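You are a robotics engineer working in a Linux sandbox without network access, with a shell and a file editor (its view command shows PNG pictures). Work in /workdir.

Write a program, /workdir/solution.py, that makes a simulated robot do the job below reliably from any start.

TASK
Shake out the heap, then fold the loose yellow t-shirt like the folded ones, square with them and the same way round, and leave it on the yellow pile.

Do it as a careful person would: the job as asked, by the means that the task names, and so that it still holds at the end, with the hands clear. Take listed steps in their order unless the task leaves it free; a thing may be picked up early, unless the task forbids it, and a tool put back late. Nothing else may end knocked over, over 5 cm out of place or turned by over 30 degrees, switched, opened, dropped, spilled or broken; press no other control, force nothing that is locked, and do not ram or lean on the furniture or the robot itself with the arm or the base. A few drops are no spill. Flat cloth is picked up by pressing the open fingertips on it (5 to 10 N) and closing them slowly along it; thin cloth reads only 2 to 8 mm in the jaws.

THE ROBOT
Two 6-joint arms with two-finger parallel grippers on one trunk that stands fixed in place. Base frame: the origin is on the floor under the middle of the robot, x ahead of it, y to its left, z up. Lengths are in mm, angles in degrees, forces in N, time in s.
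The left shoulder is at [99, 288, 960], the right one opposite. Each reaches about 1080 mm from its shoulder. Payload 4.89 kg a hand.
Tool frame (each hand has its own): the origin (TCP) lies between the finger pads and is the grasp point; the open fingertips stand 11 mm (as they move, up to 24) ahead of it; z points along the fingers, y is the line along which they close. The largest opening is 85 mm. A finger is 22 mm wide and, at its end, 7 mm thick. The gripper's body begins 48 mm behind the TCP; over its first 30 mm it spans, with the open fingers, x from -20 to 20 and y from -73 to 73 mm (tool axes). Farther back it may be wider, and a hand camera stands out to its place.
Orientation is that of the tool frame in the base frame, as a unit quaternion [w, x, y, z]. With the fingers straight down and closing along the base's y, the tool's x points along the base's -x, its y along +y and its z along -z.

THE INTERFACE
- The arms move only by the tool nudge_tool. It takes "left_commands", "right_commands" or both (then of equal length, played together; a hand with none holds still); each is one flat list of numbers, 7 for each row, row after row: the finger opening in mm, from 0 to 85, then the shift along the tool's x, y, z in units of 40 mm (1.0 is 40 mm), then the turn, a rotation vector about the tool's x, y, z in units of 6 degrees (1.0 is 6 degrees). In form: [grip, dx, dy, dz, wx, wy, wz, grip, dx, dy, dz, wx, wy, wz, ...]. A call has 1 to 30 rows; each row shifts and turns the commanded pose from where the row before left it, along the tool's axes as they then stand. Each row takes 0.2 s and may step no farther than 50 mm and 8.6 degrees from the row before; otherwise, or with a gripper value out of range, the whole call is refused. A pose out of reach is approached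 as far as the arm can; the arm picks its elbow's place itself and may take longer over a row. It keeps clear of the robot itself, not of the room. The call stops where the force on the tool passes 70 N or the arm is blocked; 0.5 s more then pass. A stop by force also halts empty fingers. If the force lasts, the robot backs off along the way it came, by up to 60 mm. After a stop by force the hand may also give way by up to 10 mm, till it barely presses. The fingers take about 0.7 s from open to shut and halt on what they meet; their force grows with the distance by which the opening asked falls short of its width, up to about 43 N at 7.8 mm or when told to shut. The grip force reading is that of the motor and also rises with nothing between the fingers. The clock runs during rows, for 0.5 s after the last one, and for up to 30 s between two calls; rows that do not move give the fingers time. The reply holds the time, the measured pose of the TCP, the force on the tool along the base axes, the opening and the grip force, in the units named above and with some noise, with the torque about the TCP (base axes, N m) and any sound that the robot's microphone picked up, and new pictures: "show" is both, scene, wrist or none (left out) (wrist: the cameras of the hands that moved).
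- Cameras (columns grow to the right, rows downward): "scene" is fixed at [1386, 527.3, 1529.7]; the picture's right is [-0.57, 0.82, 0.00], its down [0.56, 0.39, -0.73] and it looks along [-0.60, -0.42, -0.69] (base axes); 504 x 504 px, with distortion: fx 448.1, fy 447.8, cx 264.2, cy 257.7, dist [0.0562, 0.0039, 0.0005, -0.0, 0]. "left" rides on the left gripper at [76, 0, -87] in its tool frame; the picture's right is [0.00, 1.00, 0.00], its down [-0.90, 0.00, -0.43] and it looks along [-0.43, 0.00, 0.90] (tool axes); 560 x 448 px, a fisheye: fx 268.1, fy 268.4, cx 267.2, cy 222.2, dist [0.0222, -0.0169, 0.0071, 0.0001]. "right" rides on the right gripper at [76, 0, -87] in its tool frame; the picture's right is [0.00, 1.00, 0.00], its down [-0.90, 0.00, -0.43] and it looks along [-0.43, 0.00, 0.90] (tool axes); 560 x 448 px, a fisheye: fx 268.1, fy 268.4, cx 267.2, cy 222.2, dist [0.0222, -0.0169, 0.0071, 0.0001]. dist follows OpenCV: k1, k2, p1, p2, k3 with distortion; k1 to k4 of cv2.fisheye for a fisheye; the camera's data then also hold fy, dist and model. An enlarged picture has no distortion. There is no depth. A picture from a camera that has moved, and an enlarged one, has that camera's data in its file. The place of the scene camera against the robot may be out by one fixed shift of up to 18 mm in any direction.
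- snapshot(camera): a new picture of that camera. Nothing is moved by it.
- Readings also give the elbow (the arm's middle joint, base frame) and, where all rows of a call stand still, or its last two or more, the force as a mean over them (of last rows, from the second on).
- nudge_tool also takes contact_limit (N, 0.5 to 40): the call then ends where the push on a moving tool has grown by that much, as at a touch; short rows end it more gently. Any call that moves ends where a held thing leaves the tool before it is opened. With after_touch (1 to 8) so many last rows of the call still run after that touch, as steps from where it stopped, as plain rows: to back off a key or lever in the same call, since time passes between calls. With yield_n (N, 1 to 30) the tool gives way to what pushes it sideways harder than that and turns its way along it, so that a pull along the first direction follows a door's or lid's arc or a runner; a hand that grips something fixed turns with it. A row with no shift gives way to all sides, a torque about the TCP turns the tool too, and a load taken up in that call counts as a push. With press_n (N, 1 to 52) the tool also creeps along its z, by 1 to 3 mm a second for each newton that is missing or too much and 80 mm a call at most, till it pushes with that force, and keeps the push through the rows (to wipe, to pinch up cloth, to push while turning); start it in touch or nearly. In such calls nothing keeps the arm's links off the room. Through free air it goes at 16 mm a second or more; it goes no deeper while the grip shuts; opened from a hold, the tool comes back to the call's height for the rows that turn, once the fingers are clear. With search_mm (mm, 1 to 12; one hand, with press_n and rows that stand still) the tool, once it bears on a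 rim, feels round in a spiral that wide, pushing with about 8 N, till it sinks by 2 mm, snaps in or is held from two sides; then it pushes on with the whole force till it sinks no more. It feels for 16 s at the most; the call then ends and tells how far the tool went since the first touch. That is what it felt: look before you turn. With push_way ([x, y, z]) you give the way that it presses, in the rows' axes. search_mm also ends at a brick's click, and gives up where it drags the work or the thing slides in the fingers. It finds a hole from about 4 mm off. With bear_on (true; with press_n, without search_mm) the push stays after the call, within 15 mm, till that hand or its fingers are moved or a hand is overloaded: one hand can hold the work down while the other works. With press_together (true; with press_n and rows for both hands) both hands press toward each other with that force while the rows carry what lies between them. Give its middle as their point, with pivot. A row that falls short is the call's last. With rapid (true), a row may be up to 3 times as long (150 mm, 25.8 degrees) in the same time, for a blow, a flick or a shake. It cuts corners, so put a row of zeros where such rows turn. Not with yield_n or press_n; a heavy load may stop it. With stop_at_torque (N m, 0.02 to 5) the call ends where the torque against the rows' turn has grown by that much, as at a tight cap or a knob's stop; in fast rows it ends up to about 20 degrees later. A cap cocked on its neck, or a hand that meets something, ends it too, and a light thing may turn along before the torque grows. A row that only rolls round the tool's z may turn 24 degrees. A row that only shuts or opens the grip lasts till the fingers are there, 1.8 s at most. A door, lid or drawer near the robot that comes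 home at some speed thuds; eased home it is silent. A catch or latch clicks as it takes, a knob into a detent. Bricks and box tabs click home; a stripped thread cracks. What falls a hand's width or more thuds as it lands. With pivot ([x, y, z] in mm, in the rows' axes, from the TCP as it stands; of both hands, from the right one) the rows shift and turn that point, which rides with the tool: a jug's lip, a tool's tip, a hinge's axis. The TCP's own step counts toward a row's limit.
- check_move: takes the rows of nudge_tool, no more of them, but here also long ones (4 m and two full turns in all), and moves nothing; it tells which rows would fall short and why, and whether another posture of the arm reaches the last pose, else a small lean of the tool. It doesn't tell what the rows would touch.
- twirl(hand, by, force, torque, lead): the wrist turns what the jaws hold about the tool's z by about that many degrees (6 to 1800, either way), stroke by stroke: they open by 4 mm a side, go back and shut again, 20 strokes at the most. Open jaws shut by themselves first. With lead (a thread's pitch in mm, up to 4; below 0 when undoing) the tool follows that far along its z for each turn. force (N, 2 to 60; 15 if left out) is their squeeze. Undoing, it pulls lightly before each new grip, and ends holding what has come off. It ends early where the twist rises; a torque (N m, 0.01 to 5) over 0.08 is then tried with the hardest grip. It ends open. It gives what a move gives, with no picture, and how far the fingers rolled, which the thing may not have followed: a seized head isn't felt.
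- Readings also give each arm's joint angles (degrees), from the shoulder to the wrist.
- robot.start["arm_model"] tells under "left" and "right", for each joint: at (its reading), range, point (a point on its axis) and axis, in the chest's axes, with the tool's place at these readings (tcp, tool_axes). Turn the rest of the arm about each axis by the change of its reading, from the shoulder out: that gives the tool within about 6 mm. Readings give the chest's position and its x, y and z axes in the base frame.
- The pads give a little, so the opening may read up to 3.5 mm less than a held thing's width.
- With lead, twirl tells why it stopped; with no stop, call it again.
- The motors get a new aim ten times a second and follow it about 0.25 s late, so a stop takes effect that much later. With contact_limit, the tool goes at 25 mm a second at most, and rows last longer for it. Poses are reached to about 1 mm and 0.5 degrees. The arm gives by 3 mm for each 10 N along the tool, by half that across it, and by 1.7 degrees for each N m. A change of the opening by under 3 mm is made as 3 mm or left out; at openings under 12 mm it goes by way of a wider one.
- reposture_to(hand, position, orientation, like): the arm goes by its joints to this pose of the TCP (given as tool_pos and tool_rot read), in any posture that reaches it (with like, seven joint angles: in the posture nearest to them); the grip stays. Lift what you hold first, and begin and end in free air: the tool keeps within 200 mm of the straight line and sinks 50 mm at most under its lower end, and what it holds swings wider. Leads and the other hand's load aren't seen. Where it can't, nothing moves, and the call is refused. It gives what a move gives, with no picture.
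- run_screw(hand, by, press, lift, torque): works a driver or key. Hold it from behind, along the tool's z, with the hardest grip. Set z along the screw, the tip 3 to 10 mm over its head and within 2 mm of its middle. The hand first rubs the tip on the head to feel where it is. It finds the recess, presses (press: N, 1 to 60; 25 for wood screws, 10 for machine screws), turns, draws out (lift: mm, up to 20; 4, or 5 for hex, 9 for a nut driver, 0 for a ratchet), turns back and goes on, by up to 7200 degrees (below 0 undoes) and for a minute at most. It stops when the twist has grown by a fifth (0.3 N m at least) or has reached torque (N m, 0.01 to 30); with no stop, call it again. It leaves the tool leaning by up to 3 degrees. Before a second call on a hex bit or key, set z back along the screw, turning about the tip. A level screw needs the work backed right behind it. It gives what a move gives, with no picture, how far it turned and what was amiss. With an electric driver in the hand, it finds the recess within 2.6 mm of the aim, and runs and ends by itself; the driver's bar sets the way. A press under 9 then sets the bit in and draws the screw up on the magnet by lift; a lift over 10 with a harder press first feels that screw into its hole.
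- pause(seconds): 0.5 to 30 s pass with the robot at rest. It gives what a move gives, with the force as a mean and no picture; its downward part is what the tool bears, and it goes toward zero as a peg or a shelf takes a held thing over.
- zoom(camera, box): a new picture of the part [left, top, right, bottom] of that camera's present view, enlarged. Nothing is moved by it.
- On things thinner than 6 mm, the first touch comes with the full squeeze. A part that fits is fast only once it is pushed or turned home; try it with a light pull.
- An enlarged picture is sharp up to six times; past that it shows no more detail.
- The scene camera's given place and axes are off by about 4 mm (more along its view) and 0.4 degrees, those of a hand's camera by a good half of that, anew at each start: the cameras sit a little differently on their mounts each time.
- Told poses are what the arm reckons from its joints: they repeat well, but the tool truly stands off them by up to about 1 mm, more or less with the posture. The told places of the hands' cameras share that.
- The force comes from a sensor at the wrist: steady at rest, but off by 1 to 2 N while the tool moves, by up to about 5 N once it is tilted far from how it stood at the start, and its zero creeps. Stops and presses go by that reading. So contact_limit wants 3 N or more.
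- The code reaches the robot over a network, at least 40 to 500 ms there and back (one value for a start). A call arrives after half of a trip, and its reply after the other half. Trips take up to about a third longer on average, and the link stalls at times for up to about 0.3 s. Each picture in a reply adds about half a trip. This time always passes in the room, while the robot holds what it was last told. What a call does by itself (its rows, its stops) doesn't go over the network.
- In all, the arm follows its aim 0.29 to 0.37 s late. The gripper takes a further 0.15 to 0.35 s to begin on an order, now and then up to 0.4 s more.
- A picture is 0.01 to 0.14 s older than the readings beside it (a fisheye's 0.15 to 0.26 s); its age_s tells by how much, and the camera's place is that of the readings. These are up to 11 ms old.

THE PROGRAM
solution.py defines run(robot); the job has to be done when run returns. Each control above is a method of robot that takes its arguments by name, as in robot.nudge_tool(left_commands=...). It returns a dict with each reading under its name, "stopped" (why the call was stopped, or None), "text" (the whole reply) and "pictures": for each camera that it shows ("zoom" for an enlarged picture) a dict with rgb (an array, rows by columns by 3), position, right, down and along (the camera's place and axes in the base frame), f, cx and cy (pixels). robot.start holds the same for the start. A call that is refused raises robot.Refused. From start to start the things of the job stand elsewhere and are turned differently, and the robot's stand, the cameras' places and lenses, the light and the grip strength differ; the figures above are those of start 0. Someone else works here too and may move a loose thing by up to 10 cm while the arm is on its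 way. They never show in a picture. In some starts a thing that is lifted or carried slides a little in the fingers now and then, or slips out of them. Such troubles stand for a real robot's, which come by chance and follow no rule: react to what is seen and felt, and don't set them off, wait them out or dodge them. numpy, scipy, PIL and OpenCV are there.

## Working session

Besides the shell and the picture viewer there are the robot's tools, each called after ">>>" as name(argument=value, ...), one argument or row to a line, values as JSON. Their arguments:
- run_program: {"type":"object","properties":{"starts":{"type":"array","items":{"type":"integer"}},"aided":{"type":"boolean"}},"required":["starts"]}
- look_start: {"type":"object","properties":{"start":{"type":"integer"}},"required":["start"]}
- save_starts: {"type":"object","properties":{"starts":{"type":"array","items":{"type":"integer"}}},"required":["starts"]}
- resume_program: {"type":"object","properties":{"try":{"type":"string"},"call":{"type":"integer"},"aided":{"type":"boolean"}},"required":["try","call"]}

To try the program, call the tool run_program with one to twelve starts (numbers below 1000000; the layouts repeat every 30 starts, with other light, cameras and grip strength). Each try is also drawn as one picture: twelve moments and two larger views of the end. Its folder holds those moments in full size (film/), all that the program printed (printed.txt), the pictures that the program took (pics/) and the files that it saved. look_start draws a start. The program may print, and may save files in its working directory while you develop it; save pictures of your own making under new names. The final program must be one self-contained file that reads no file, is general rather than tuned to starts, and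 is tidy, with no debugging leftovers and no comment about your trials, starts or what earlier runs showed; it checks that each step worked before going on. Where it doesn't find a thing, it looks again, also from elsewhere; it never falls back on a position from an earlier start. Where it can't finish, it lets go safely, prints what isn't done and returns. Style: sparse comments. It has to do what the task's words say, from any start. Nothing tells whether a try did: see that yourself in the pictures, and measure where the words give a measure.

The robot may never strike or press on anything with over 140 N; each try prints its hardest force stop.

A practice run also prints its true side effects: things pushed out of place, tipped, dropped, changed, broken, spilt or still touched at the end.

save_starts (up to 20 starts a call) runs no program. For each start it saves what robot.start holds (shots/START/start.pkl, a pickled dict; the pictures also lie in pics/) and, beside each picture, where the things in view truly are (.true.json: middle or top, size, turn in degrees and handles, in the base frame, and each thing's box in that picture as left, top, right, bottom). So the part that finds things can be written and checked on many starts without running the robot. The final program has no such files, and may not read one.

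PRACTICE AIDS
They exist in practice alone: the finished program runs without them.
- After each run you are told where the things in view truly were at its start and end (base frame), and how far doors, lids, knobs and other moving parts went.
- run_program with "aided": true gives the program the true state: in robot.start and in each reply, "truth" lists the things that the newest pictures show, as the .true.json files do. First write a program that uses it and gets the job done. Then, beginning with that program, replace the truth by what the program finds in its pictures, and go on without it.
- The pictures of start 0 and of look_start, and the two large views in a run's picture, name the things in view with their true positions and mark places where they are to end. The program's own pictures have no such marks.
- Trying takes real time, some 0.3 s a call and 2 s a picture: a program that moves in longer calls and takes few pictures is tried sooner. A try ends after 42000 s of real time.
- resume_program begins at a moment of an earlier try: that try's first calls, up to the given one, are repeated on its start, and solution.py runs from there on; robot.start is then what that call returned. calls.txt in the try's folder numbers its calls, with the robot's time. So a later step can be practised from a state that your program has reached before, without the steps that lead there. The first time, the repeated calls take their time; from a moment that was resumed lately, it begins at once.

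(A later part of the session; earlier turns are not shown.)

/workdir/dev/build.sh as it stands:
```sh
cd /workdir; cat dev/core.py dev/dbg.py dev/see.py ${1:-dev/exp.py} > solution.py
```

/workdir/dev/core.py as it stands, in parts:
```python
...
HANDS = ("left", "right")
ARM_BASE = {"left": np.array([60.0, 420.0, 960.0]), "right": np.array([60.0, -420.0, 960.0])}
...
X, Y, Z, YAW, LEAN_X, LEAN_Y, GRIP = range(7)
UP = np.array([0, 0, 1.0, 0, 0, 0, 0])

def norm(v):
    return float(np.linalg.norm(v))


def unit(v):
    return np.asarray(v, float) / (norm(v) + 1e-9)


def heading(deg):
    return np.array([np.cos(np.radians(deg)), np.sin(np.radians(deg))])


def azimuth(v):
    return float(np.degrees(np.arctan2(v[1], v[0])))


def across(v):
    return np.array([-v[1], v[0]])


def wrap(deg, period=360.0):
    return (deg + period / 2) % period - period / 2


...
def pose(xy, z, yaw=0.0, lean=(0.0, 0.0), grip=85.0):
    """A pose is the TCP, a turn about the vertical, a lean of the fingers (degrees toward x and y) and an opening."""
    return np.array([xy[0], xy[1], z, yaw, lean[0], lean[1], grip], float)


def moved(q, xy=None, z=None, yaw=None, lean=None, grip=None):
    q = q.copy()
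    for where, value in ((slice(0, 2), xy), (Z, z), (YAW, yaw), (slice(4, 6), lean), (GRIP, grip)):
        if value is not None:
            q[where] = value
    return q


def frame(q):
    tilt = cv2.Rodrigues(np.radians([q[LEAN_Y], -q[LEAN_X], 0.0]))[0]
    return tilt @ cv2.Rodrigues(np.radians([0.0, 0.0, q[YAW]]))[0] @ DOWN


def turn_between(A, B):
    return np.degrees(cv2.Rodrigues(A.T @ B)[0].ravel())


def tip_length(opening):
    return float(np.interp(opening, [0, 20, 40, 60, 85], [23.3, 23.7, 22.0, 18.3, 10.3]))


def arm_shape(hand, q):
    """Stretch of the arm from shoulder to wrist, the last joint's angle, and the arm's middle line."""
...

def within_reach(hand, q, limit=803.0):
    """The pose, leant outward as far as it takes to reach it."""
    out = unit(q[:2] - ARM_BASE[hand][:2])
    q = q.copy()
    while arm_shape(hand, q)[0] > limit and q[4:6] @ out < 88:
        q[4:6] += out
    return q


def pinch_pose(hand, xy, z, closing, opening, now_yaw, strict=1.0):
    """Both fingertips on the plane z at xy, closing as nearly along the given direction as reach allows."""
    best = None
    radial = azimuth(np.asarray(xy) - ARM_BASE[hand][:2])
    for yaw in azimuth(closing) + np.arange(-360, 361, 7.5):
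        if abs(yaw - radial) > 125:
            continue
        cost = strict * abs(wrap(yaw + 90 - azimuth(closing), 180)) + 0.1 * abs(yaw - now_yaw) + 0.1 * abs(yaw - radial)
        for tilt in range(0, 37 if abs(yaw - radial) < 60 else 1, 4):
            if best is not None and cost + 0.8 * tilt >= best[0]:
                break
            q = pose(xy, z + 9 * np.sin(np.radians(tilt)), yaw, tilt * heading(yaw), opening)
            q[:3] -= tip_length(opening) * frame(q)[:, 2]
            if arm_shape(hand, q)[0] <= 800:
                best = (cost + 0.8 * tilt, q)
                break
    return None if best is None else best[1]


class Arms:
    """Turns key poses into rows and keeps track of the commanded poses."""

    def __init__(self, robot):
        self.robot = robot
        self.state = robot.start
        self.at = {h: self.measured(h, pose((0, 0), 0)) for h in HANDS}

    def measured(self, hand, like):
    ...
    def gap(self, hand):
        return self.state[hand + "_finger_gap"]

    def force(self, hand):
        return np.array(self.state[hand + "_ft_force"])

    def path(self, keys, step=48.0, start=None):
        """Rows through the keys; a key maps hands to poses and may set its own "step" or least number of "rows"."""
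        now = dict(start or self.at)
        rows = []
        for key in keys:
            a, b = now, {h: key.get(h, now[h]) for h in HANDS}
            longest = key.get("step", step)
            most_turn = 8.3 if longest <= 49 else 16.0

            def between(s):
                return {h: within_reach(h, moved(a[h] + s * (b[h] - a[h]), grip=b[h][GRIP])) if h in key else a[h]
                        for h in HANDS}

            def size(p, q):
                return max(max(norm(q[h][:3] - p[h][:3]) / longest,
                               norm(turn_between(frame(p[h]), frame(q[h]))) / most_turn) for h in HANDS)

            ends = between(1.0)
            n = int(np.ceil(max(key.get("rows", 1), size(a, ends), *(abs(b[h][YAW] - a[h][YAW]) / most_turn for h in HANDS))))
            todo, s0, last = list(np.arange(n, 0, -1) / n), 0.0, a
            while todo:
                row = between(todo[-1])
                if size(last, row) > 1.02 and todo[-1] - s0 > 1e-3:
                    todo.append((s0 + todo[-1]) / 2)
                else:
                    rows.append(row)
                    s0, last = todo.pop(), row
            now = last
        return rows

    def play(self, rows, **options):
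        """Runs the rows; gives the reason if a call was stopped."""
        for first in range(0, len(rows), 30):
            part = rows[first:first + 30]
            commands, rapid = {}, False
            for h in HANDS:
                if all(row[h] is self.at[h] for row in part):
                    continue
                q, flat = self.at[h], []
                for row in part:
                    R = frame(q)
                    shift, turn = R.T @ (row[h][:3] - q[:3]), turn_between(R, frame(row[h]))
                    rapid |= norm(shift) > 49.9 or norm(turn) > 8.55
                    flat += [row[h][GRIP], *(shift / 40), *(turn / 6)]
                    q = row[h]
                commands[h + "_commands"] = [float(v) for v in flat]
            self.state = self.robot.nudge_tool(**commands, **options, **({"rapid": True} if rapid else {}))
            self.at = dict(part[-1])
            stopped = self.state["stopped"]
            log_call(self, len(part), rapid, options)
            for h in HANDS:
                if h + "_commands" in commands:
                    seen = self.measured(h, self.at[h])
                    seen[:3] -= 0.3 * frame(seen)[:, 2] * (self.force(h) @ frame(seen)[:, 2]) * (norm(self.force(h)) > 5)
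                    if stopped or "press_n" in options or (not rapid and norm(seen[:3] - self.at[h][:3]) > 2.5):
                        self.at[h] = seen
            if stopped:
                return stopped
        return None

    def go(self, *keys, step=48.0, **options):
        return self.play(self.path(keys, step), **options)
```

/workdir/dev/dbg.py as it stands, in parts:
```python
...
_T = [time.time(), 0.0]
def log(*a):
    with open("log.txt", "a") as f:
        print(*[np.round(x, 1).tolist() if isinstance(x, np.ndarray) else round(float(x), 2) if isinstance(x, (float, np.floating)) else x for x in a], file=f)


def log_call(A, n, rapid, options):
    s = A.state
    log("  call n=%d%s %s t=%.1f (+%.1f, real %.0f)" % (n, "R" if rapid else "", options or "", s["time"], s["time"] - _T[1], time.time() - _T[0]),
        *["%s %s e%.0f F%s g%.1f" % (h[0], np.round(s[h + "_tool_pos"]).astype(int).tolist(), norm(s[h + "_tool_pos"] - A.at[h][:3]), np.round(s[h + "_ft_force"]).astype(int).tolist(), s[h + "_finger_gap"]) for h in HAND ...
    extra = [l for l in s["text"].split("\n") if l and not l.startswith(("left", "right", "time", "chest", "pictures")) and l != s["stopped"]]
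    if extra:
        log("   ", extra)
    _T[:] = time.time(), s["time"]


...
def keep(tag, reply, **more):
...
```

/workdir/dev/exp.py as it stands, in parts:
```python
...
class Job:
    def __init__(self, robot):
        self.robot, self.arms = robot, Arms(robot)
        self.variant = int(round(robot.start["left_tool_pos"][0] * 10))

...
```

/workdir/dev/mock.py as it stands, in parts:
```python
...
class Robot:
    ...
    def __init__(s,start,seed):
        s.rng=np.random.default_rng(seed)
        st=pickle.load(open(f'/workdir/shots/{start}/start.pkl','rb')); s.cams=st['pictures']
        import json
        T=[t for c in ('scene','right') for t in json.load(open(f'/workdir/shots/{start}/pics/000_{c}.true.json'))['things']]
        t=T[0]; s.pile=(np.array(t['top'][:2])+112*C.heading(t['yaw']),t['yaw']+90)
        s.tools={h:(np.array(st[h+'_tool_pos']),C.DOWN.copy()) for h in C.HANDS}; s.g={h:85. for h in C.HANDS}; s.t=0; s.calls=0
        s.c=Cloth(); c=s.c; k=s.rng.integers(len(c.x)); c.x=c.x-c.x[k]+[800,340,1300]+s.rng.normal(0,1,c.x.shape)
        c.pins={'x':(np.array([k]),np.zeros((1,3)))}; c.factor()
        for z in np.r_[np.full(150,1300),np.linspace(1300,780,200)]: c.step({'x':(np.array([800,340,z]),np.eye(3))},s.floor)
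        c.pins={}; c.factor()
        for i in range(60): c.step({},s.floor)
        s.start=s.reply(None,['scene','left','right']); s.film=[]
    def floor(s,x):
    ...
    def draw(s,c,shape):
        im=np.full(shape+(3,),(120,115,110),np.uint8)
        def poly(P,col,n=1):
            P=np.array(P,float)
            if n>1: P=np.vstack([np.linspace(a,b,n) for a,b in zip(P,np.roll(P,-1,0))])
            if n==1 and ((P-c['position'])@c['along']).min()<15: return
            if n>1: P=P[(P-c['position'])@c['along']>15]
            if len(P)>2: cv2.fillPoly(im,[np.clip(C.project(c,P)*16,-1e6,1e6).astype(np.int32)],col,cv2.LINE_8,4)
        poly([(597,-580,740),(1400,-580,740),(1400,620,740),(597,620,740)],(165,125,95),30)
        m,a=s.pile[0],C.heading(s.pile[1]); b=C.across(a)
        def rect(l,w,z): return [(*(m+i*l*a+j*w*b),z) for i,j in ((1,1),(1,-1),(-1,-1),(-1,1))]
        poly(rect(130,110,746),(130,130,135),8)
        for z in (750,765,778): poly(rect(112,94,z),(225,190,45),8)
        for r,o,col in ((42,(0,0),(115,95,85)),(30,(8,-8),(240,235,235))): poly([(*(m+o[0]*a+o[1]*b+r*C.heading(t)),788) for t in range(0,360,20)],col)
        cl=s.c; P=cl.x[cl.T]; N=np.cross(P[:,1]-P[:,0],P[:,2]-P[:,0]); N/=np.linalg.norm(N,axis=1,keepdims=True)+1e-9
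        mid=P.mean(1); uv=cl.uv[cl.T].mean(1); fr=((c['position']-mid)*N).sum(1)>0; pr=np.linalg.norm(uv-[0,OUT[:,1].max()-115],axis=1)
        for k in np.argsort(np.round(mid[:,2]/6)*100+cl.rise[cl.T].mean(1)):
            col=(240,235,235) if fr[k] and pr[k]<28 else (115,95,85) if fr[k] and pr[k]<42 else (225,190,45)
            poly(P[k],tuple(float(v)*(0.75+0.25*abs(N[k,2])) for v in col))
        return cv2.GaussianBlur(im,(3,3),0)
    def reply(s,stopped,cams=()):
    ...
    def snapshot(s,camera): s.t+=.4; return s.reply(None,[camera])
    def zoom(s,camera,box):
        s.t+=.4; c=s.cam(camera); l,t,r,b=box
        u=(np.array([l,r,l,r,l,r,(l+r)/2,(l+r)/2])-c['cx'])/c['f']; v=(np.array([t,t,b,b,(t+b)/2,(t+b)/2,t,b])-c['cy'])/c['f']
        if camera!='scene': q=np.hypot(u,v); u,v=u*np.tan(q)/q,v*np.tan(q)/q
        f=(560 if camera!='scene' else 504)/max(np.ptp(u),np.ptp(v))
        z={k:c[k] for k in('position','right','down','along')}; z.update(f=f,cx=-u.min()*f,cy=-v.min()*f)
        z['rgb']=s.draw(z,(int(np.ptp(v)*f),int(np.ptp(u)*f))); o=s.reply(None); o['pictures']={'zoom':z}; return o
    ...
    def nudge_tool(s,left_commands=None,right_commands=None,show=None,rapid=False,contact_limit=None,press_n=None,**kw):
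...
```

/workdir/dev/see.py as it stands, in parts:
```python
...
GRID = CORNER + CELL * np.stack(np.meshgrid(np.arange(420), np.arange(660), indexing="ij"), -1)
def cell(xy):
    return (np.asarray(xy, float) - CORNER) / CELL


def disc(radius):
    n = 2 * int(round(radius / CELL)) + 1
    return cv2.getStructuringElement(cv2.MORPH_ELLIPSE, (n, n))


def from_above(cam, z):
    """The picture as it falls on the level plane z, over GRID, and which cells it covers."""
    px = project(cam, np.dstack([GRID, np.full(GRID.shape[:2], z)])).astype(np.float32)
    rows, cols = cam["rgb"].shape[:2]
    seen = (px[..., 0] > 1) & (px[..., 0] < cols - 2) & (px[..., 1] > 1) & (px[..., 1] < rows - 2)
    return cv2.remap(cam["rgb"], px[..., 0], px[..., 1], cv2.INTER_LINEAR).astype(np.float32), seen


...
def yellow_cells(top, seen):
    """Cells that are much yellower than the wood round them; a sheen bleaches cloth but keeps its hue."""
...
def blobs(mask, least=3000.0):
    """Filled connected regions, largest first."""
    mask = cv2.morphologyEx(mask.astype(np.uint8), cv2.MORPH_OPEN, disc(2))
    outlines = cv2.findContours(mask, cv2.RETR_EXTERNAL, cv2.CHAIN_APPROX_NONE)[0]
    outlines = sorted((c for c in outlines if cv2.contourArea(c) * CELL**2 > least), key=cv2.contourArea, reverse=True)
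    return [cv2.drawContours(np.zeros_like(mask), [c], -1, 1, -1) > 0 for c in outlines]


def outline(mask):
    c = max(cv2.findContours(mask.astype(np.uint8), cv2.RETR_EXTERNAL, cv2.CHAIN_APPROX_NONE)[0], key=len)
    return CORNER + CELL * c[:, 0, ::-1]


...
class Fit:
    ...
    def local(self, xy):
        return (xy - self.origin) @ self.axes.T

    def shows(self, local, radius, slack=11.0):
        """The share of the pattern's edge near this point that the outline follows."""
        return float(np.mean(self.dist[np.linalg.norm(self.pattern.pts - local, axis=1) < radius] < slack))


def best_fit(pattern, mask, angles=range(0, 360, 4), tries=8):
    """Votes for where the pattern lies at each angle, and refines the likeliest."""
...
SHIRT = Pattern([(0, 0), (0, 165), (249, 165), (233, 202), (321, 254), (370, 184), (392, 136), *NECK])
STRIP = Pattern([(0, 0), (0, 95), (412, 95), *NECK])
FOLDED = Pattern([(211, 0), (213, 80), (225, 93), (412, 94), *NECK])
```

View /workdir/view/a.png

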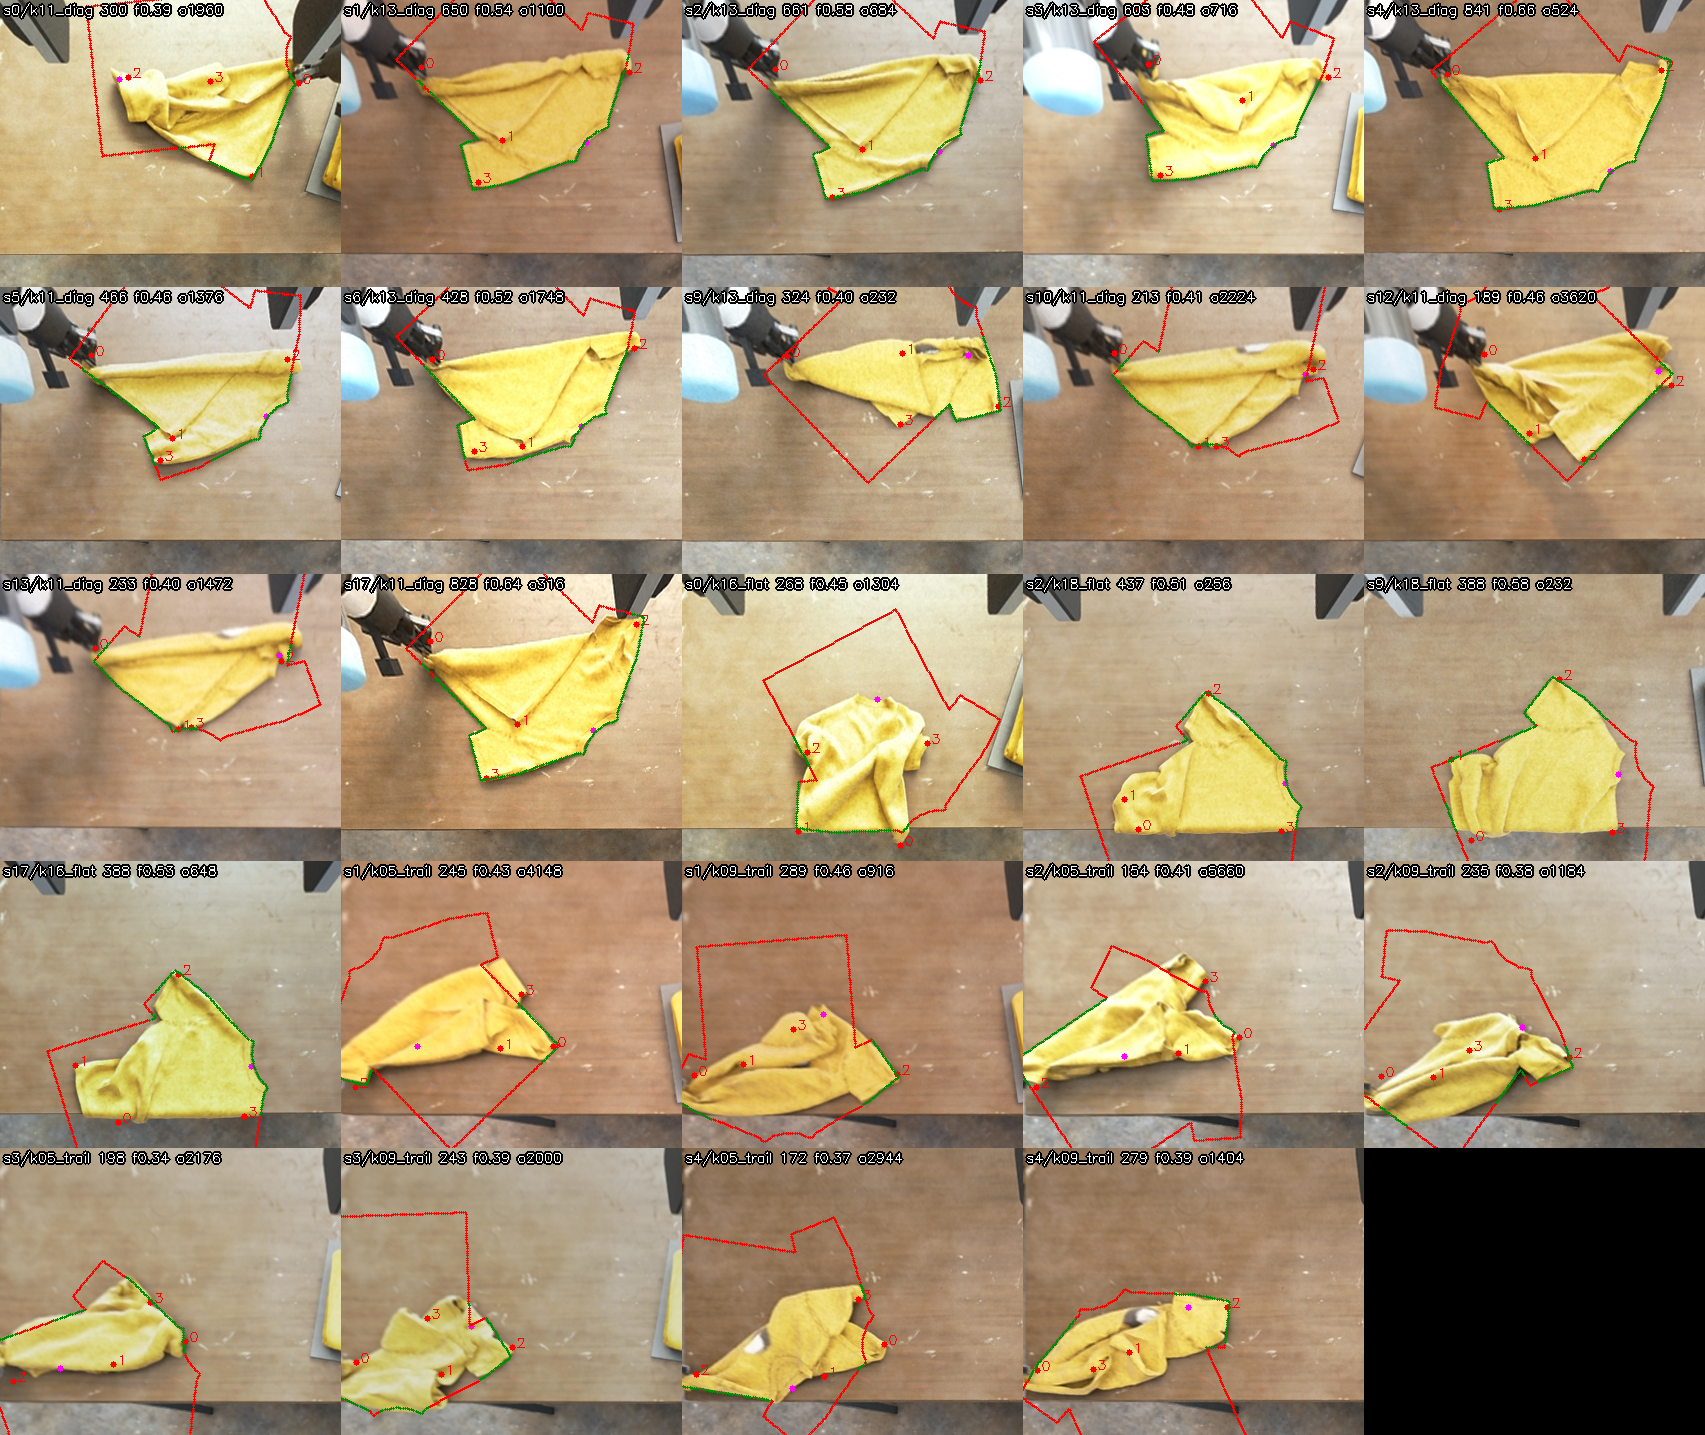

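```bash
cd /workdir; python - <<'E'
import re
s=open('dev/core.py').read()
a=s.index('def pinch_pose'); b=s.index('class Arms')
s=s[:a]+'''def tips_at(hand, xy, z, yaw, lean=(0.0, 0.0), grip=0.0):
    """The pose that has the fingertips over xy and the lower one on the level z."""
    q = pose(xy, z, yaw, lean, grip)
    for again in (True, True, True, False):
        R = frame(q)
        q[:3] = [*xy, z + (grip / 2 + 3) * abs(R[2, 1]) + 9 * abs(R[2, 0])] - tip_length(grip) * R[:, 2]
        if again:
            q = within_reach(hand, q)
    return q


def tips(q):
    return q[:3] + tip_length(q[GRIP]) * frame(q)[:, 2]


def pinch_pose(hand, xy, z, closing, opening=60.0, least_tilt=0, most_tilt=32, strict=1.0):
    """Both fingertips on the level z at xy, closing as nearly along the given direction as reach allows."""
    best = None
    radial = azimuth(np.asarray(xy) - ARM_BASE[hand][:2])
    for yaw in azimuth(closing) + np.arange(-360, 361, 7.5):
        if abs(yaw - radial) > 110:
            continue
        cost = strict * abs(wrap(yaw + 90 - azimuth(closing), 180)) + 0.2 * abs(yaw - radial)
        for tilt in range(least_tilt, most_tilt + 1 if abs(yaw - radial) < 60 else 1, 4):
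            if best is not None and cost + 0.8 * tilt >= best[0]:
                break
            q = pose(xy, z + 9 * np.sin(np.radians(tilt)), yaw, tilt * heading(yaw), opening)
            q[:3] -= tip_length(opening) * frame(q)[:, 2]
            if arm_shape(hand, q)[0] <= REACH - 3:
                best = (cost + 0.8 * tilt, q)
                break
    return None if best is None else best[1]


def arms_gap(poses):
    """About how far the two arms are apart."""
    balls = []
    for h in HANDS:
        line = arm_shape(h, poses[h])[2]
        line[0] += 0.25 * (line[1] - line[0])
        links = [np.c_[np.linspace(a, b, 8), np.full(8, r)] for a, b, r in zip(line, line[1:], (55, 58, 58, 50))]
        balls.append(np.vstack([*links, [*(poses[h][:3] + frame(poses[h]) @ CAMERA), 28]]))
    a, b = balls[0][:, None], balls[1][None]
    return float((np.linalg.norm(a[..., :3] - b[..., :3], axis=2) - a[..., 3] - b[..., 3]).min())


'''+s[b:]
s=s.replace('limit=803.0','limit=REACH').replace('UP = np.array','REACH = 803.0\nCAMERA = np.array([76.0, 0.0, -87.0])\nUP = np.array')
a=s.index('    def play')
s=s[:a]+'''    def play(self, rows, **options):
        """Runs up to 30 rows in one call, and gives the number of them that were done."""
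        commands, rapid = {}, False
        for h in HANDS:
            if all(row[h] is self.at[h] for row in rows):
                continue
            q, flat = self.at[h], []
            for row in rows:
                R = frame(q)
                shift, turn = R.T @ (row[h][:3] - q[:3]), turn_between(R, frame(row[h]))
                rapid |= norm(shift) > 49.9 or norm(turn) > 8.55
                flat += [row[h][GRIP], *(shift / 40), *(turn / 6)]
                q = row[h]
            commands[h] = [float(v) for v in flat]
        if rapid:
            options["rapid"] = True
        self.state = self.robot.nudge_tool(**{h + "_commands": c for h, c in commands.items()}, **options)
        off = [max(norm(row[h][:3] - self.state[h + "_tool_pos"]) for h in commands) for row in rows]
        cut = self.state["stopped"] or off[-1] > 25
        done = int(np.argmin(off)) if cut else len(rows)
        self.at = dict(rows[min(done, len(rows) - 1)])
        log_call(self, len(rows), done, options)
        for h in commands:
            seen = self.measured(h, self.at[h])
            seen[:3] -= 0.3 * frame(seen)[:, 2] * (self.force(h) @ frame(seen)[:, 2]) * (norm(self.force(h)) > 5)
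            if cut or "press_n" in options or (not rapid and norm(seen[:3] - self.at[h][:3]) > 2.5):
                self.at[h] = seen
        return done

    def go(self, *keys, **options):
        """Goes through the keys, and takes the way up again where a call ends early without a hard touch."""
        rows, stops = self.path(keys), 0
        while rows:
            done = self.play(rows[:30], **options)
            if done < len(rows[:30]):
                if "contact_limit" in options:
                    return
                stops += 1
                if stops > 2 or max(norm(self.force(h)) for h in HANDS) > 40:
                    raise Trouble("an arm was held up")
                rest = [{**{h: q for h, q in row.items() if any(h in key for key in keys)}, "step": 48} for row in rows[done:]]
                rows = self.path(rest)
            else:
                rows = rows[30:]
'''
s=s.replace('def path(self, keys, step=48.0, start=None):','def path(self, keys):').replace('now = dict(start or self.at)','now = dict(self.at)').replace('key.get("step", step)','key.get("step", 48)')
s=s.replace('class Arms:','class Trouble(Exception):\n    pass\n\n\nclass Arms:')
open('dev/core.py','w').write(s)

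s=open('dev/dbg.py').read()
s=s.replace('def log_call(A, n, rapid, options):','def log_call(A, n, done, options):').replace('"  call n=%d%s %s t','"  call n=%d/%d %s t').replace('(n, "R" if rapid else "", options','(done, n, options')
s=s.replace('("left", "right", "time"','("left_", "right_", "time"')
s=s.replace('    _T[:] = time','''    for t in s.get("truth") or []:
        if t["name"] == "yellow t-shirt":
            log("      T", np.array(t["own_corners"]).astype(int).tolist(), t["neck"], t["lies_open"], t["top_z"])
    _T[:] = time''')
open('dev/dbg.py','w').write(s)
E
cat > dev/job.py <<'E'


# ---------------------------------------------------------------- the job

TABLE, PILE_TOP = 740.0, 788.0
SIDE = {"left": 1, "right": -1}
LOOK = pose((800, 200), 1160)
ASIDE = pose((700, 520), 1100)
HEM, SLEEVE = np.array([0, 165.0]), np.array([321, 254.0])
CREASE = 98.0
VARIANTS = {}


def mirrored(local, side):
    return np.asarray(local, float) * [1, side]


def snap(mask, xy, out, reach):
    """The outermost point of the outline near xy."""
    d = outline(mask) - xy
    d = d[np.linalg.norm(d, axis=1) < reach]
    return xy + d[np.argmax(d @ out - 0.2 * np.abs(d @ across(out)))] if len(d) else None


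def sharp_tips(mask):
    edge = outline(mask)
    k = disc(45).astype(np.float32)
    fill = cv2.filter2D(mask.astype(np.float32), -1, k / k.sum())[tuple(cell(edge).astype(int).T)]
    found = []
    for p in edge[np.argsort(fill)]:
        if len(found) < 8 and all(norm(p - q) > 70 for q in found):
            found.append(p)
    return found


def width_at(fit, along):
    """Where the cloth ends on either side, across the fitted pattern."""
    pts = fit.local(GRID[fit.mask])
    pts = pts[np.abs(pts[:, 0] - along) < 8, 1]
    return (pts.min(), pts.max()) if len(pts) else (0.0, 0.0)


def arc(n):
    """Advance (0 to 1) and height (in half advances) of a point that turns a flap over without pulling at it."""
    t = np.linspace(0, 1, n + 1)[1:]
    return zip((t + (1 - np.cos(np.pi * t)) / 2) / 2, (1 - np.abs(2 * t - 1) + np.sin(np.pi * t)) / 2)


class Job:
    def __init__(self, robot):
        self.robot, self.arms = robot, Arms(robot)
        self.pile = None
        self.v = VARIANTS.get(int(round(robot.start["left_tool_pos"][0] * 10)), VARIANTS.get(0))

    # ------------------------------------------------------------ looking

    def picture(self, hand, box, tag):
        r = self.robot.zoom(camera=hand, box=box)
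        keep(tag, r, at=self.arms.at)
        return r["pictures"]["zoom"]

    def scene(self, tag):
        keep(tag + "_scene", self.robot.snapshot(camera="scene"), at=self.arms.at)

    def over_pile(self):
        middle = self.pile.at((325, 0)) if self.pile else np.array([790.0, -250.0])
        return pose(middle + (26, 0), 1080)

    def find_pile(self, tag="pile"):
        top, seen = from_above(self.picture("right", [130, 0, 405, 250], tag), PILE_TOP - 8)
        for blob in blobs(yellow_cells(top, seen), 25000):
            fit = best_fit(FOLDED, blob)
            log("pile", fit.at((325, 0)), fit.angle, fit.score, fit.filled, fit.outside)
            if fit.filled > 0.94 and fit.outside < 4000:
                self.pile = fit

    def look(self, tag, *before, pile=False):
        self.arms.go(*before, {"left": LOOK, "right": self.over_pile()})
        if pile:
            self.find_pile()
        cam = self.picture("left", [90, 10, 445, 300], tag)
        top, seen = from_above(cam, TABLE + 4)
        foot = self.pile.at([(a, b) for a in (198, 452) for b in (-108, 108)])
        eye = cam["position"]
        shade = eye[:2] + (foot - eye[:2]) * (eye[2] - TABLE) / (eye[2] - PILE_TOP)
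        hull = cv2.convexHull(cell(np.vstack([foot, shade]))[:, ::-1].astype(np.int32))
        free = cv2.fillConvexPoly(np.ones(seen.shape, np.uint8), hull, 0) > 0
        found = blobs(yellow_cells(top, seen) & free)
        if not found:
            raise Trouble("the shirt is not in view")
        return found[0]

    # ------------------------------------------------------------ hands

    def pinch(self, grips, **options):
        """Presses the open fingertips on the cloth and shuts them along it."""
        A = self.arms
        log("pinch", *[x for h in grips for x in (h, grips[h])])
        aside = {} if "left" in grips else {"left": ASIDE}
        A.go({**{h: q + 70 * UP for h, q in grips.items()}, **aside}, *({h: q + z * UP for h, q in grips.items()} for z in (16, 2)))
        rows = []
        for i, share in enumerate((1, 1, 1, 2 / 3, 1 / 3, 0, 0, 0)):
            rows.append({})
            for h in grips:
                q = moved(A.at[h], grip=share * grips[h][GRIP])
                R = frame(q)
                q[:3] += (tip_length(grips[h][GRIP]) - tip_length(q[GRIP])) * R[:, 2]
                q[:2] += 1.6 * (-1) ** i * heading(q[YAW])
                rows[-1][h] = q
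        A.go(*rows, press_n=7, **options)
        return self.holding(grips)

    def holding(self, hands):
        return all(self.arms.gap(h) > 1 for h in hands)

    def let_go(self, at, opening=45, sweep=None):
        """Keys that open the fingers and take them up from the cloth."""
        at = {h: moved(q, grip=opening) for h, q in at.items()}
        keys = [{**at, "rows": 3}]
        if sweep is not None:
            keys.append({h: q + 9 * UP for h, q in at.items()})
            at = {h: moved(q + 12 * UP, xy=q[:2] + sweep) for h, q in at.items()}
            keys.append({**at, "rows": 2})
        return keys + [{h: q + 70 * UP for h, q in at.items()}]

    def pair(self, spots, **how):
        """Poses for the two hands at two (point, closing direction) spots, or None."""
        spots = sorted(spots, key=lambda s: -s[0][1])
        grips = {h: pinch_pose(h, xy, TABLE, closing, **how) for h, (xy, closing) in zip(HANDS, spots)}
        if any(q is None for q in grips.values()) or arms_gap(grips) < 15:
            return None
        return grips

    def tip_pair(self, mask, points):
        if any(p is None for p in points):
            return None
        return self.pair([(xy, across(out)) for xy, out in (tip_grasp(mask, p) for p in points)])

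    # ------------------------------------------------------------ shaking out

    def trail(self, hand):
        """Lifts the cloth by one point and draws it out on the table."""
        q = self.arms.at[hand]
        high, low = ((850, 510), (700, 20)) if hand == "left" else ((720, 0), (720, 330))
        end = {hand: tips_at(hand, low, TABLE + 8, q[YAW] * 0.5)}
        other = {"right": self.over_pile()} if hand == "left" else {"left": ASIDE}
        return [{hand: q + 40 * UP}, {hand: pose(high, 1270, q[YAW] * 0.5, (20, 0), 0), **other}, end, *self.let_go(end)]

    def shake_and_lay(self, drop, give, right_end, angle, shake=True, sweep=False):
        """Stretches the cloth between the hands, shakes it and draws it onto the table; gives the last keys."""
        A = self.arms
        line = tips(A.at["left"])[:2] - tips(A.at["right"])[:2]
        yaw = {h: np.clip(A.at[h][YAW] - wrap(azimuth(line) - 90) + angle, -105, 105) for h in HANDS}
        way = heading(angle)

        def held(middle, z, span):
            return {h: tips_at(h, middle + SIDE[h] * span / 2 * across(way), z, yaw[h]) for h in HANDS}

        span = norm(line)
        middle, high = np.array([670.0, right_end[1] + span / 2 - 15]), TABLE + drop + (100 if shake else 25)
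        A.go({h: A.at[h] + 30 * UP for h in HANDS}, held(middle, high, span - 25))
        if not self.holding(HANDS):
            return None
        A.go({**held(middle, high, span + give), "step": 5}, contact_limit=4)
        span = norm(tips(A.at["left"]) - tips(A.at["right"])) - 10
        log("span", norm(line), span)
        keys = [held(middle, high, span)]
        if shake:
            keys += [{**held(middle, high + dz, span), "step": 149} for dz in (-110, 0, -110, 0, 0)]
        last = np.asarray(right_end) + span / 2 * across(way)
        end = held(last, TABLE + 8, span)
        A.go(*keys, held(last - (drop + 20) * way, TABLE + drop + 15, span))
        self.scene("hang")
        return [held(last - 35 * way, TABLE + 35, span), end, *self.let_go(end, 36 if sweep else 45, 30 * way if sweep else None)]

    def hem_place(self):
        """Where the right end of the hem is to lie: as far off as both hands reach, and clear of the pile."""
        axes = np.array([heading(170), heading(260)])
        for y in range(0, 120, 10):
            end = np.array([60 + np.sqrt(1022**2 - (420 + y) ** 2), y])
            shirt = np.abs(self.pile.local(end + (SHIRT.pts - (17, 148)) @ axes) - (325, 0))
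            if not np.any((shirt[:, 0] < 150) & (shirt[:, 1] < 130)):
                break
        return end

    def spread(self):
        keys, blind, hems = [], 0, 0
        for turn in range(7):
            mask = self.look("spread", *keys, pile=turn == 0)
            fit = best_fit(SHIRT, mask)
            known = fit.score > 370
            hem = known and min(fit.shows(mirrored(HEM, s), 90) for s in (1, -1)) > 0.4
            neck = known and fit.shows((424, 0), 90) > 0.6
            log("fit", fit.origin, fit.angle, fit.score, fit.filled, fit.outside, "hem", [round(fit.shows(mirrored(HEM, s), 90), 2) for s in (1, -1)], "neck", fit.shows((424, 0), 90))
            if hem and abs(wrap(fit.angle - 170)) < 25 and (fit.filled > 0.88 and neck or hems > 1):
                return fit
            grips = None
            if known:
                corners = [snap(mask, fit.at(mirrored(HEM, s)), unit(fit.at(mirrored(HEM, s)) - fit.at((165, 0))), 35) for s in (1, -1)]
                if hem and all(c is not None for c in corners):
                    if self.v["hem"]:
                        grips = self.pair([(c + np.array([18, -16 * s]) @ fit.axes, fit.axes[0]) for c, s in zip(corners, (1, -1))], opening=48)
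                    else:
                        grips = self.tip_pair(mask, corners)
                    how = dict(drop=420, give=25, right_end=self.hem_place(), angle=-10, shake=self.v["shake"], sweep=self.v["hem"])
                    hems += grips is not None
                if grips is None:
                    grips = self.tip_pair(mask, [snap(mask, fit.at(mirrored(SLEEVE, s)), s * fit.axes[1], 90) for s in (1, -1)])
                    how = dict(drop=320, give=70, right_end=(965, 0), angle=0)
            if grips is None and blind < 2:
                edge = cv2.convexHull(outline(mask).astype(np.float32))[:, 0]
                far = np.linalg.norm(edge[:, None] - edge[None], axis=2)
                if far.max() > 400 and turn:
                    grips = self.tip_pair(mask, edge[list(np.unravel_index(far.argmax(), far.shape))])
                    how = dict(drop=300, give=90, right_end=(945, 0), angle=0)
                    blind += 1
            if grips is None:
                blind = 0
                for xy, out in (tip_grasp(mask, p) for p in sharp_tips(mask)):
                    q = pinch_pose("left", xy, TABLE, across(out))
                    if q is not None:
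                        grips = {"left": q}
                        break
            log("step", list(grips), how if len(grips) > 1 else "trail")
            keys = None
            if self.pinch(grips):
                keys = self.shake_and_lay(**how) if len(grips) > 1 else self.trail("left")
            if keys is None:
                full = [h for h in grips if self.holding([h])]
                low = self.arms.at[list(grips)[0]][Z] < TABLE + 60
                keys = self.trail(full[0]) if full and not low else self.let_go({h: self.arms.at[h] for h in grips})
        raise Trouble("the shirt would not lie flat")

    # ------------------------------------------------------------ folding

    def fold_side(self, fit, side):
        """Turns one side over onto the back, by the hem's corner and the sleeve."""
        A, mask = self.arms, fit.mask
        outward = side * fit.axes[1]
        corner = snap(mask, fit.at(mirrored(HEM, side)), unit(outward - fit.axes[0]), 50)
        xy, out = tip_grasp(mask, corner)
        grips = {"left": pinch_pose("left", xy, TABLE, across(out), most_tilt=36)}
        xy, out = tip_grasp(mask, snap(mask, fit.at(mirrored(SLEEVE, side)), outward, 110))
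        spots = [(xy, across(out))] + [(fit.at(mirrored((a, b), side)), heading(fit.angle + 35 * side)) for a, b in ((328, 212), (340, 195), (351, 179), (360, 163), (368, 147))]
        for xy, closing in spots:
            grips["right"] = pinch_pose("right", xy, TABLE, closing, least_tilt=20)
            if grips["right"] is not None and mask[tuple(cell(xy).astype(int))]:
                break
        if any(q is None for q in grips.values()):
            raise Trouble("a side is out of reach")
        if not self.pinch(grips):
            log("EMPTY")
        rows = [{} for _ in range(10)]
        for h, q in grips.items():
            start = tips(q)[:2]
            half = side * fit.local(start)[1] - CREASE
            for row, (on, up) in zip(rows, arc(10)):
                row[h] = tips_at(h, start - 2 * half * on * outward, TABLE + 4 + 10 * on + half * up, q[YAW], q[4:6])
        return [{h: A.at[h] + 5 * UP for h in HANDS}, *rows, *self.let_go(rows[-1])]

    def shoulders(self, fit, along, style, lean=0):
        """Poses for both hands side by side at the edges of the folded cloth, and the way in which it points."""
        low, high = width_at(fit, along - 15)
        middle, half = (low + high) / 2, max((high - low) / 2 - 22, 72)
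        way = wrap(fit.angle, 180)
        grips = {}
        for h in HANDS:
            xy = fit.at((along, middle)) + SIDE[h] * half * across(heading(way))
            if style == "v":
                grips[h] = tips_at(h, xy, TABLE, way - 90 * SIDE[h], -6 * SIDE[h] * across(heading(way)), 48)
            elif lean:
                yaw = way - 6 * SIDE[h]
                grips[h] = tips_at(h, xy, TABLE, yaw, lean * heading(yaw), 60)
            else:
                grips[h] = tips_at(h, xy, TABLE, way, -4 * SIDE[h] * across(heading(way)), 60)
        return grips

    def fold_half(self, fit):
        """Draws the strip nearer by its shoulders and turns them over onto the hem."""
        A, style = self.arms, self.v["half"]
        along = {"v": 402, 65: 385, 35: 390}[style]
        grips = self.shoulders(fit, along, style, 0 if style == "v" else style)
        press = {"push_way": (frame(grips["left"]).T @ [0, 0, -1]).round(3).tolist()} if style == 65 else {}
        if not self.pinch(grips, **press):
            log("EMPTY")
        way = -fit.axes[0]
        drag = max(fit.at((205, 0))[0] - 650, 0)
        half = along - 205 - (24 if style == "v" else 0)
        yaw = {h: q[YAW] if style == "v" else azimuth(way) for h, q in grips.items()}
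        inward = {h: -4 * SIDE[h] * across(way) for h in HANDS}

        def held(on, z):
            return {h: tips_at(h, tips(q)[:2] + on * way, z, yaw[h], inward[h]) for h, q in grips.items()}

        rows = [held(2 * half * on - drag, TABLE + 20 + half * up) for on, up in arc(14)]
        A.go({h: A.at[h] + 10 * UP for h in HANDS}, held(-drag, TABLE + 22), *rows)
        self.scene("half")
        return self.let_go(rows[-1], 36, 60 * way) if style == "v" else self.let_go(rows[-1], 50)

    def stack(self, fit):
        """Carries the folded shirt by its collar end and draws it onto the pile."""
        A, style = self.arms, self.v["stack"]
        along = 380 if style == "u" else 392
        grips = self.shoulders(fit, along, style)
        if not self.pinch(grips):
            log("EMPTY")
        way = self.pile.axes[0]
        turn = wrap(self.pile.angle - fit.angle)
        drop = along - 211

        def held(back, z):
            return {h: tips_at(h, self.pile.at(fit.local(tips(q)[:2]) - (back, 0)), z, q[YAW] + turn, -4 * SIDE[h] * across(way)) for h, q in grips.items()}

        lifted = {h: tips_at(h, tips(q)[:2] - 0.7 * drop * fit.axes[0], PILE_TOP + drop + 20, q[YAW], q[4:6]) for h, q in grips.items()}
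        A.go({h: A.at[h] + 15 * UP for h in HANDS}, lifted, held(drop + 10, PILE_TOP + drop + 15))
        self.scene("carry")
        end = held(0, PILE_TOP + 12)
        return [held(25, PILE_TOP + 45), held(0, PILE_TOP + 38), end, *self.let_go(end, 44)]

    def run(self):
        log("variant", self.v)
        fit = self.spread()
        for side in (1, -1):
            mask = self.look("side", *self.fold_side(fit, side))
            fit = best_fit(SHIRT if side > 0 else STRIP, mask, fit.angle + np.arange(-16, 17, 4))
            log("fit", fit.origin, fit.angle, fit.score, fit.filled, fit.outside, [np.round(width_at(fit, a)).tolist() for a in (20, 100, 200, 300, 380)])
        mask = self.look("half", *self.fold_half(fit), pile=True)
        fit = best_fit(FOLDED, mask, fit.angle + 180 + np.arange(-16, 17, 4))
        log("fit", fit.at((325, 0)), fit.angle, fit.score, fit.filled, fit.outside)
        self.arms.go(*self.stack(fit), {"left": pose((700, 200), 1050), "right": self.over_pile()})
        self.find_pile("end")
        self.scene("end")


def run(robot):
    try:
        Job(robot).run()
    except Trouble as e:
        print("not done:", e)
E
python - <<'E'
import pickle,re
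starts=[0,1,2,3,4,5,6,7,8,9,10,12]
V=[(0,1,65,'u'),(1,1,'v','v'),(0,0,35,'v'),(1,0,65,'u'),(0,1,'v','u'),(1,1,35,'u'),(0,0,65,'v'),(1,0,'v','u'),(0,1,65,'v'),(1,1,65,'u'),(0,0,35,'u'),(1,0,65,'v')]
D={int(round(pickle.load(open(f'/workdir/shots/{s}/start.pkl','rb'))['left_tool_pos'][0]*10)):dict(zip(('hem','shake','half','stack'),v)) for s,v in zip(starts,V)}
assert len(D)==12
s=open('/workdir/dev/job.py').read()
s=re.sub(r'VARIANTS = .*','VARIANTS = '+repr(D),s); open('/workdir/dev/job.py','w').write(s)
E
sed -i 's/exp.py/job.py/' dev/build.sh; sh dev/build.sh
sed -i 's/OUT\[:,1\].max()-115/312/' dev/mock.py
python - <<'E'
s=open('/workdir/dev/mock.py').read()
s=s.replace("for z in (750,765,778): poly(rect(112,94,z),(225,190,45),8)","""for z in (750,765,778): poly([(*(m+(v-325)*a+u*b),z) for v,u in [(211,-90),(211,90),(412,94),(429,62),(440,53),(428,28),(424,0),(428,-28),(440,-53),(429,-62),(412,-94)]],(225,190,45),8)""")
open('/workdir/dev/mock.py','w').write(s)
E
timeout 550 python dev/mock.py 0 1 2>&1 | tail -30; grep -v "call n\|  T " mockrun/1/log.txt | cut -c1-220
```

```text
not done: the shirt would not lie flat
sim 128 s, 36 calls, real 12
variant None
PIC 1 pile t=2.7 ([[795, 390, 742], [785, 365, 742], [764, 277, 742], [830, 347, 742]], [756.0, 290.0, 743.0], 0, np.float64(790.0))
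pile [821.2, -195.8] 341.99 738.48 0.99 656.0
PIC 2 spread t=3.1 ([[795, 390, 742], [785, 365, 742], [764, 277, 742], [830, 347, 742]], [756.0, 290.0, 743.0], 0, np.float64(790.0))
fit [772.3, 16.9] 119.16 189.76 0.17 1500.0 hem [0.0, 0.0] neck 0.0
step ['left'] trail
pinch left [661.1, 316.6, 758.3, 15.9, 0.0, 0.0, 60.0]
PIC 3 spread t=19.1 ([[832, 358, 742], [866, 290, 742], [791, 19, 742], [715, 284, 742]], [627.0, 77.0, 742.0], 0, np.float64(767.0))
fit [480.3, 150.3] 352.42 265.62 0.43 1336.0 hem [0.0, 0.0] neck 0.0
step ['left'] trail
pinch left [823.5, 337.5, 758.3, 69.3, 0.0, 0.0, 60.0]
PIC 4 spread t=35.1 ([[718, 12, 742], [712, 138, 742], [910, 230, 742], [775, 281, 742]], [739.0, 373.0, 742.0], 0, np.float64(774.0))
fit [580.4, -2.4] 73.99 344.77 0.38 808.0 hem [0.0, 0.03] neck 0.45
step ['left', 'right'] {'drop': 300, 'give': 90, 'right_end': (945, 0), 'angle': 0}
pinch left [717.5, 392.0, 758.3, -66.6, 0.0, -0.0, 60.0] right [712.1, 21.9, 758.3, 94.6, -0.0, 0.0, 60.0]
span 373.13 386.0
PIC 5 hang_scene t=49.2 ([[628, -12, 1063], [656, 0, 962], [624, 214, 845], [643, 275, 899]], [628.0, 367.0, 1043.0], 0, np.float64(1083.0))
PIC 6 spread t=55.9 ([[932, -19, 749], [865, 55, 742], [741, 218, 742], [804, 279, 742]], [909.0, 371.0, 742.0], 0, np.float64(775.0))
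fit [853.8, -17.8] 95.52 227.81 0.42 1196.0 hem [0.0, 0.97] neck 0.0
step ['left', 'right'] {'drop': 300, 'give': 90, 'right_end': (945, 0), 'angle': 0}
pinch left [936.7, 376.6, 758.3, 77.2, 0.0, 0.0, 60.0] right [934.6, -6.1, 760.4, 73.8, 6.7, 23.0, 60.0]
span 375.5 398.1
PIC 7 hang_scene t=70.2 ([[628, -19, 1080], [597, -16, 999], [647, 281, 838], [613, 307, 926]], [614.0, 386.0, 1058.0], 0, np.float64(1088.0))
PIC 8 spread t=76.5 ([[930, -13, 742], [891, -13, 742], [750, 291, 742], [822, 306, 742]], [926.0, 383.0, 742.0], 0, np.float64(785.0))
fit [1048.5, 9.0] 98.88 555.29 0.39 940.0 hem [1.0, 0.0] neck 0.23
step ['left'] trail
pinch left [773.8, 289.1, 758.3, -6.8, 0.0, -0.0, 60.0]
PIC 9 spread t=92.3 ([[814, 248, 742], [600, 321, 742], [720, -19, 742], [925, 306, 742]], [801.0, 143.0, 742.0], 0, np.float64(782.0))
fit [742.2, 393.4] 297.19 282.13 0.44 268.0 hem [0.0, 1.0] neck 0.0
step ['left', 'right'] {'drop': 300, 'give': 90, 'right_end': (945, 0), 'angle': 0}
pinch left [874.5, 345.6, 758.3, 49.9, 0.0, 0.0, 60.0] right [727.5, 3.4, 758.3, 76.8, 0.0, 0.0, 60.0]
span 372.66 414.2
PIC 10 hang_scene t=106.8 ([[602, 412, 922], [614, 212, 809], [645, -13, 1058], [659, 384, 1045]], [624.0, 204.0, 922.0], 0, np.float64(1087.0))
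PIC 11 spread t=113.7 ([[826, 481, 742], [696, 215, 742], [956, -6, 742], [1150, 409, 742]], [1033.0, 235.0, 742.0], 0, np.float64(763.0))
fit [764.8, 357.9] 335.04 639.92 0.79 1760.0 hem [0.39, 1.0] neck 0.0
step ['left', 'right'] {'drop': 300, 'give': 90, 'right_end': (945, 0), 'angle': 0}
pinch left [833.4, 457.9, 758.3, -67.0, 0.0, -0.0, 60.0] right [957.5, 8.8, 760.3, 67.2, 12.4, 29.5, 60.0]
span 461.2 474.1
PIC 12 hang_scene t=127.6 ([[625, 498, 1074], [614, 260, 850], [623, -32, 1059], [638, 369, 759]], [626.0, 106.0, 841.0], 0, np.float64(1074.0))Traceback (most recent call last):
  File "<stdin>", line 5, in <module>
AssertionError
```

```bash
cd /workdir; cat > dev/setvar.py <<'E'
import pickle,re,sys
def setvar(starts,keys,V):
    key=lambda p:int(round(p[0]*10))*10000+int(round(p[1]*10))
    D={key(pickle.load(open(f'/workdir/shots/{s}/start.pkl','rb'))['left_tool_pos']):dict(zip(keys,v)) for s,v in zip(starts,V)}
    assert len(D)==len(starts)
    s=open('/workdir/dev/job.py').read()
    s=re.sub(r'VARIANTS = .*','VARIANTS = '+repr(D),s); open('/workdir/dev/job.py','w').write(s)
E
python - <<'E'
import pickle
for s in range(20): print(s,pickle.load(open(f'/workdir/shots/{s}/start.pkl','rb'))['left_tool_pos'],end='; ')
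s=open('/workdir/dev/job.py').read()
s=s.replace('self.v = VARIANTS.get(int(round(robot.start["left_tool_pos"][0] * 10)), VARIANTS.get(0))','p = robot.start["left_tool_pos"]\n        self.v = VARIANTS.get(int(round(p[0] * 10)) * 10000 + int(round(p[1] * 10)), list(VARIANTS.values())[0])')
open('/workdir/dev/job.py','w').write(s)
s=open('/workdir/dev/mock.py').read()
s=s.replace("        s.start=s.reply(None","""        if os.environ.get('FLAT'):
            x0,y0,ang,face=map(float,os.environ['FLAT'].split(',')); a=C.heading(ang)
            c.x=np.c_[np.array([x0,y0])+c.uv[:,1:]*a-face*c.uv[:,:1]*C.across(a),np.full(len(c.x),742.)]; c.v*=0; c.lam*=0
        s.start=s.reply(None""")
open('/workdir/dev/mock.py','w').write(s)
E
cd dev; python -c "
from setvar import *
setvar([0,1,2,3,4,5,6,7,8,9,10,12],('hem','shake','half','stack'),[(0,1,65,'u'),(1,1,'v','v'),(0,0,35,'v'),(1,0,65,'u'),(0,1,'v','u'),(1,1,35,'u'),(0,0,65,'v'),(1,0,'v','u'),(0,1,65,'v'),(1,1,65,'u'),(0,0,35,'u'),(1,0,65,'v')])"; cd ..; sh dev/build.sh; FLAT=640,240,0,1 timeout 550 python dev/mock.py 0 1 2>&1 | tail -30; grep -v "call n\|  T \|PIC" mockrun/1/log.txt | cut -c1-220
```

```text
0 [633.7, 451.0, 1056.7]; 1 [545.4, 335.2, 1082.6]; 2 [641.9, 377.6, 1102.6]; 3 [637.1, 375.9, 1096.2]; 4 [624.2, 489.7, 1039.9]; 5 [576.4, 362.1, 1093.1]; 6 [624.6, 435.2, 1066.8]; 7 [598.6, 354.9, 1061.1]; 8 [598.2, 375.3, 1141.4]; 9 [598.6, 386.8, 1067.3]; 10 [477.3, 293.9, 1139.4]; 11 [485.4, 281.1, 1089.0]; 12 [552.9, 337.8, 1041.0]; 13 [582.9, 345.7, 1127.4]; 14 [507.1, 348.1, 1126.6]; 15 [611.2, 462.3, 1073.8]; 16 [635.7, 358.6, 1140.9]; 17 [508.0, 358.8, 1141.2]; 18 [530.7, 366.1, 1125.4]; 19 [657.6, 395.1, 1081.9]; WARN t=39.2 arms close 0 [1024.  287.  830.] [706. 356. 830.]
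WARN t=40.9 arms close 6 [1025.  288.  762.] [707. 357. 762.]
WARN t=43.4 arms close 8 [1021.  285.  772.] [703. 353. 772.]
sim 83 s, 21 calls, real 8
variant {'hem': 0, 'shake': 1, 'half': 65, 'stack': 'u'}
pile [821.2, -195.8] 341.99 738.48 0.99 656.0
fit [639.6, 240.1] -0.01 1342.73 1.0 2728.0 hem [1.0, 1.0] neck 1.0
step ['left', 'right'] {'drop': 420, 'give': 25, 'right_end': array([987.13753025,  10.        ]), 'angle': -10, 'shake': 1, 'sweep': 0}
pinch left [657.0, 387.0, 758.3, -45.0, 0.0, -0.0, 60.0] right [656.5, 91.5, 758.3, 46.7, 0.0, 0.0, 60.0]
span 297.9 287.89
fit [1042.4, 145.7] 169.95 705.12 0.92 1308.0 hem [0.42, 0.43] neck 1.0
pinch left [976.2, 15.2, 760.3, -54.0, 18.8, -25.9, 60.0] right [694.5, 21.2, 760.3, 75.4, 5.0, 19.4, 60.0]
fit [1039.7, 141.6] 170.41 459.21 0.63 340.0 [[-164.0, 65.0], [-166.0, 64.0], [-167.0, 63.0], [-200.0, 65.0], [-177.0, 65.0]]
pinch left [1023.6, 286.9, 760.4, 32.9, 20.2, 13.0, 60.0] right [705.9, 356.2, 760.4, 45.4, 19.7, 19.9, 60.0]
fit [1019.8, 179.9] 170.8 439.71 0.73 40.0 [[-52.0, 96.0], [-52.0, 92.0], [-52.0, 93.0], [-50.0, 96.0], [-49.0, 95.0]]
pinch left [631.6, 294.0, 755.9, -15.2, 62.7, -17.0, 60.0] right [608.0, 148.4, 755.9, -3.2, 64.9, -3.6, 60.0]
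pile [821.2, -195.6] 341.9 763.03 0.99 596.0
fit [753.0, 217.9] 349.93 271.21 0.82 1960.0
pinch left [817.1, 264.5, 760.6, -10.1, -0.7, -3.9, 60.0] right [791.5, 120.2, 760.6, -10.1, 0.7, 3.9, 60.0]
pile [820.1, -195.4] 342.51 420.71 0.97 4148.0
```

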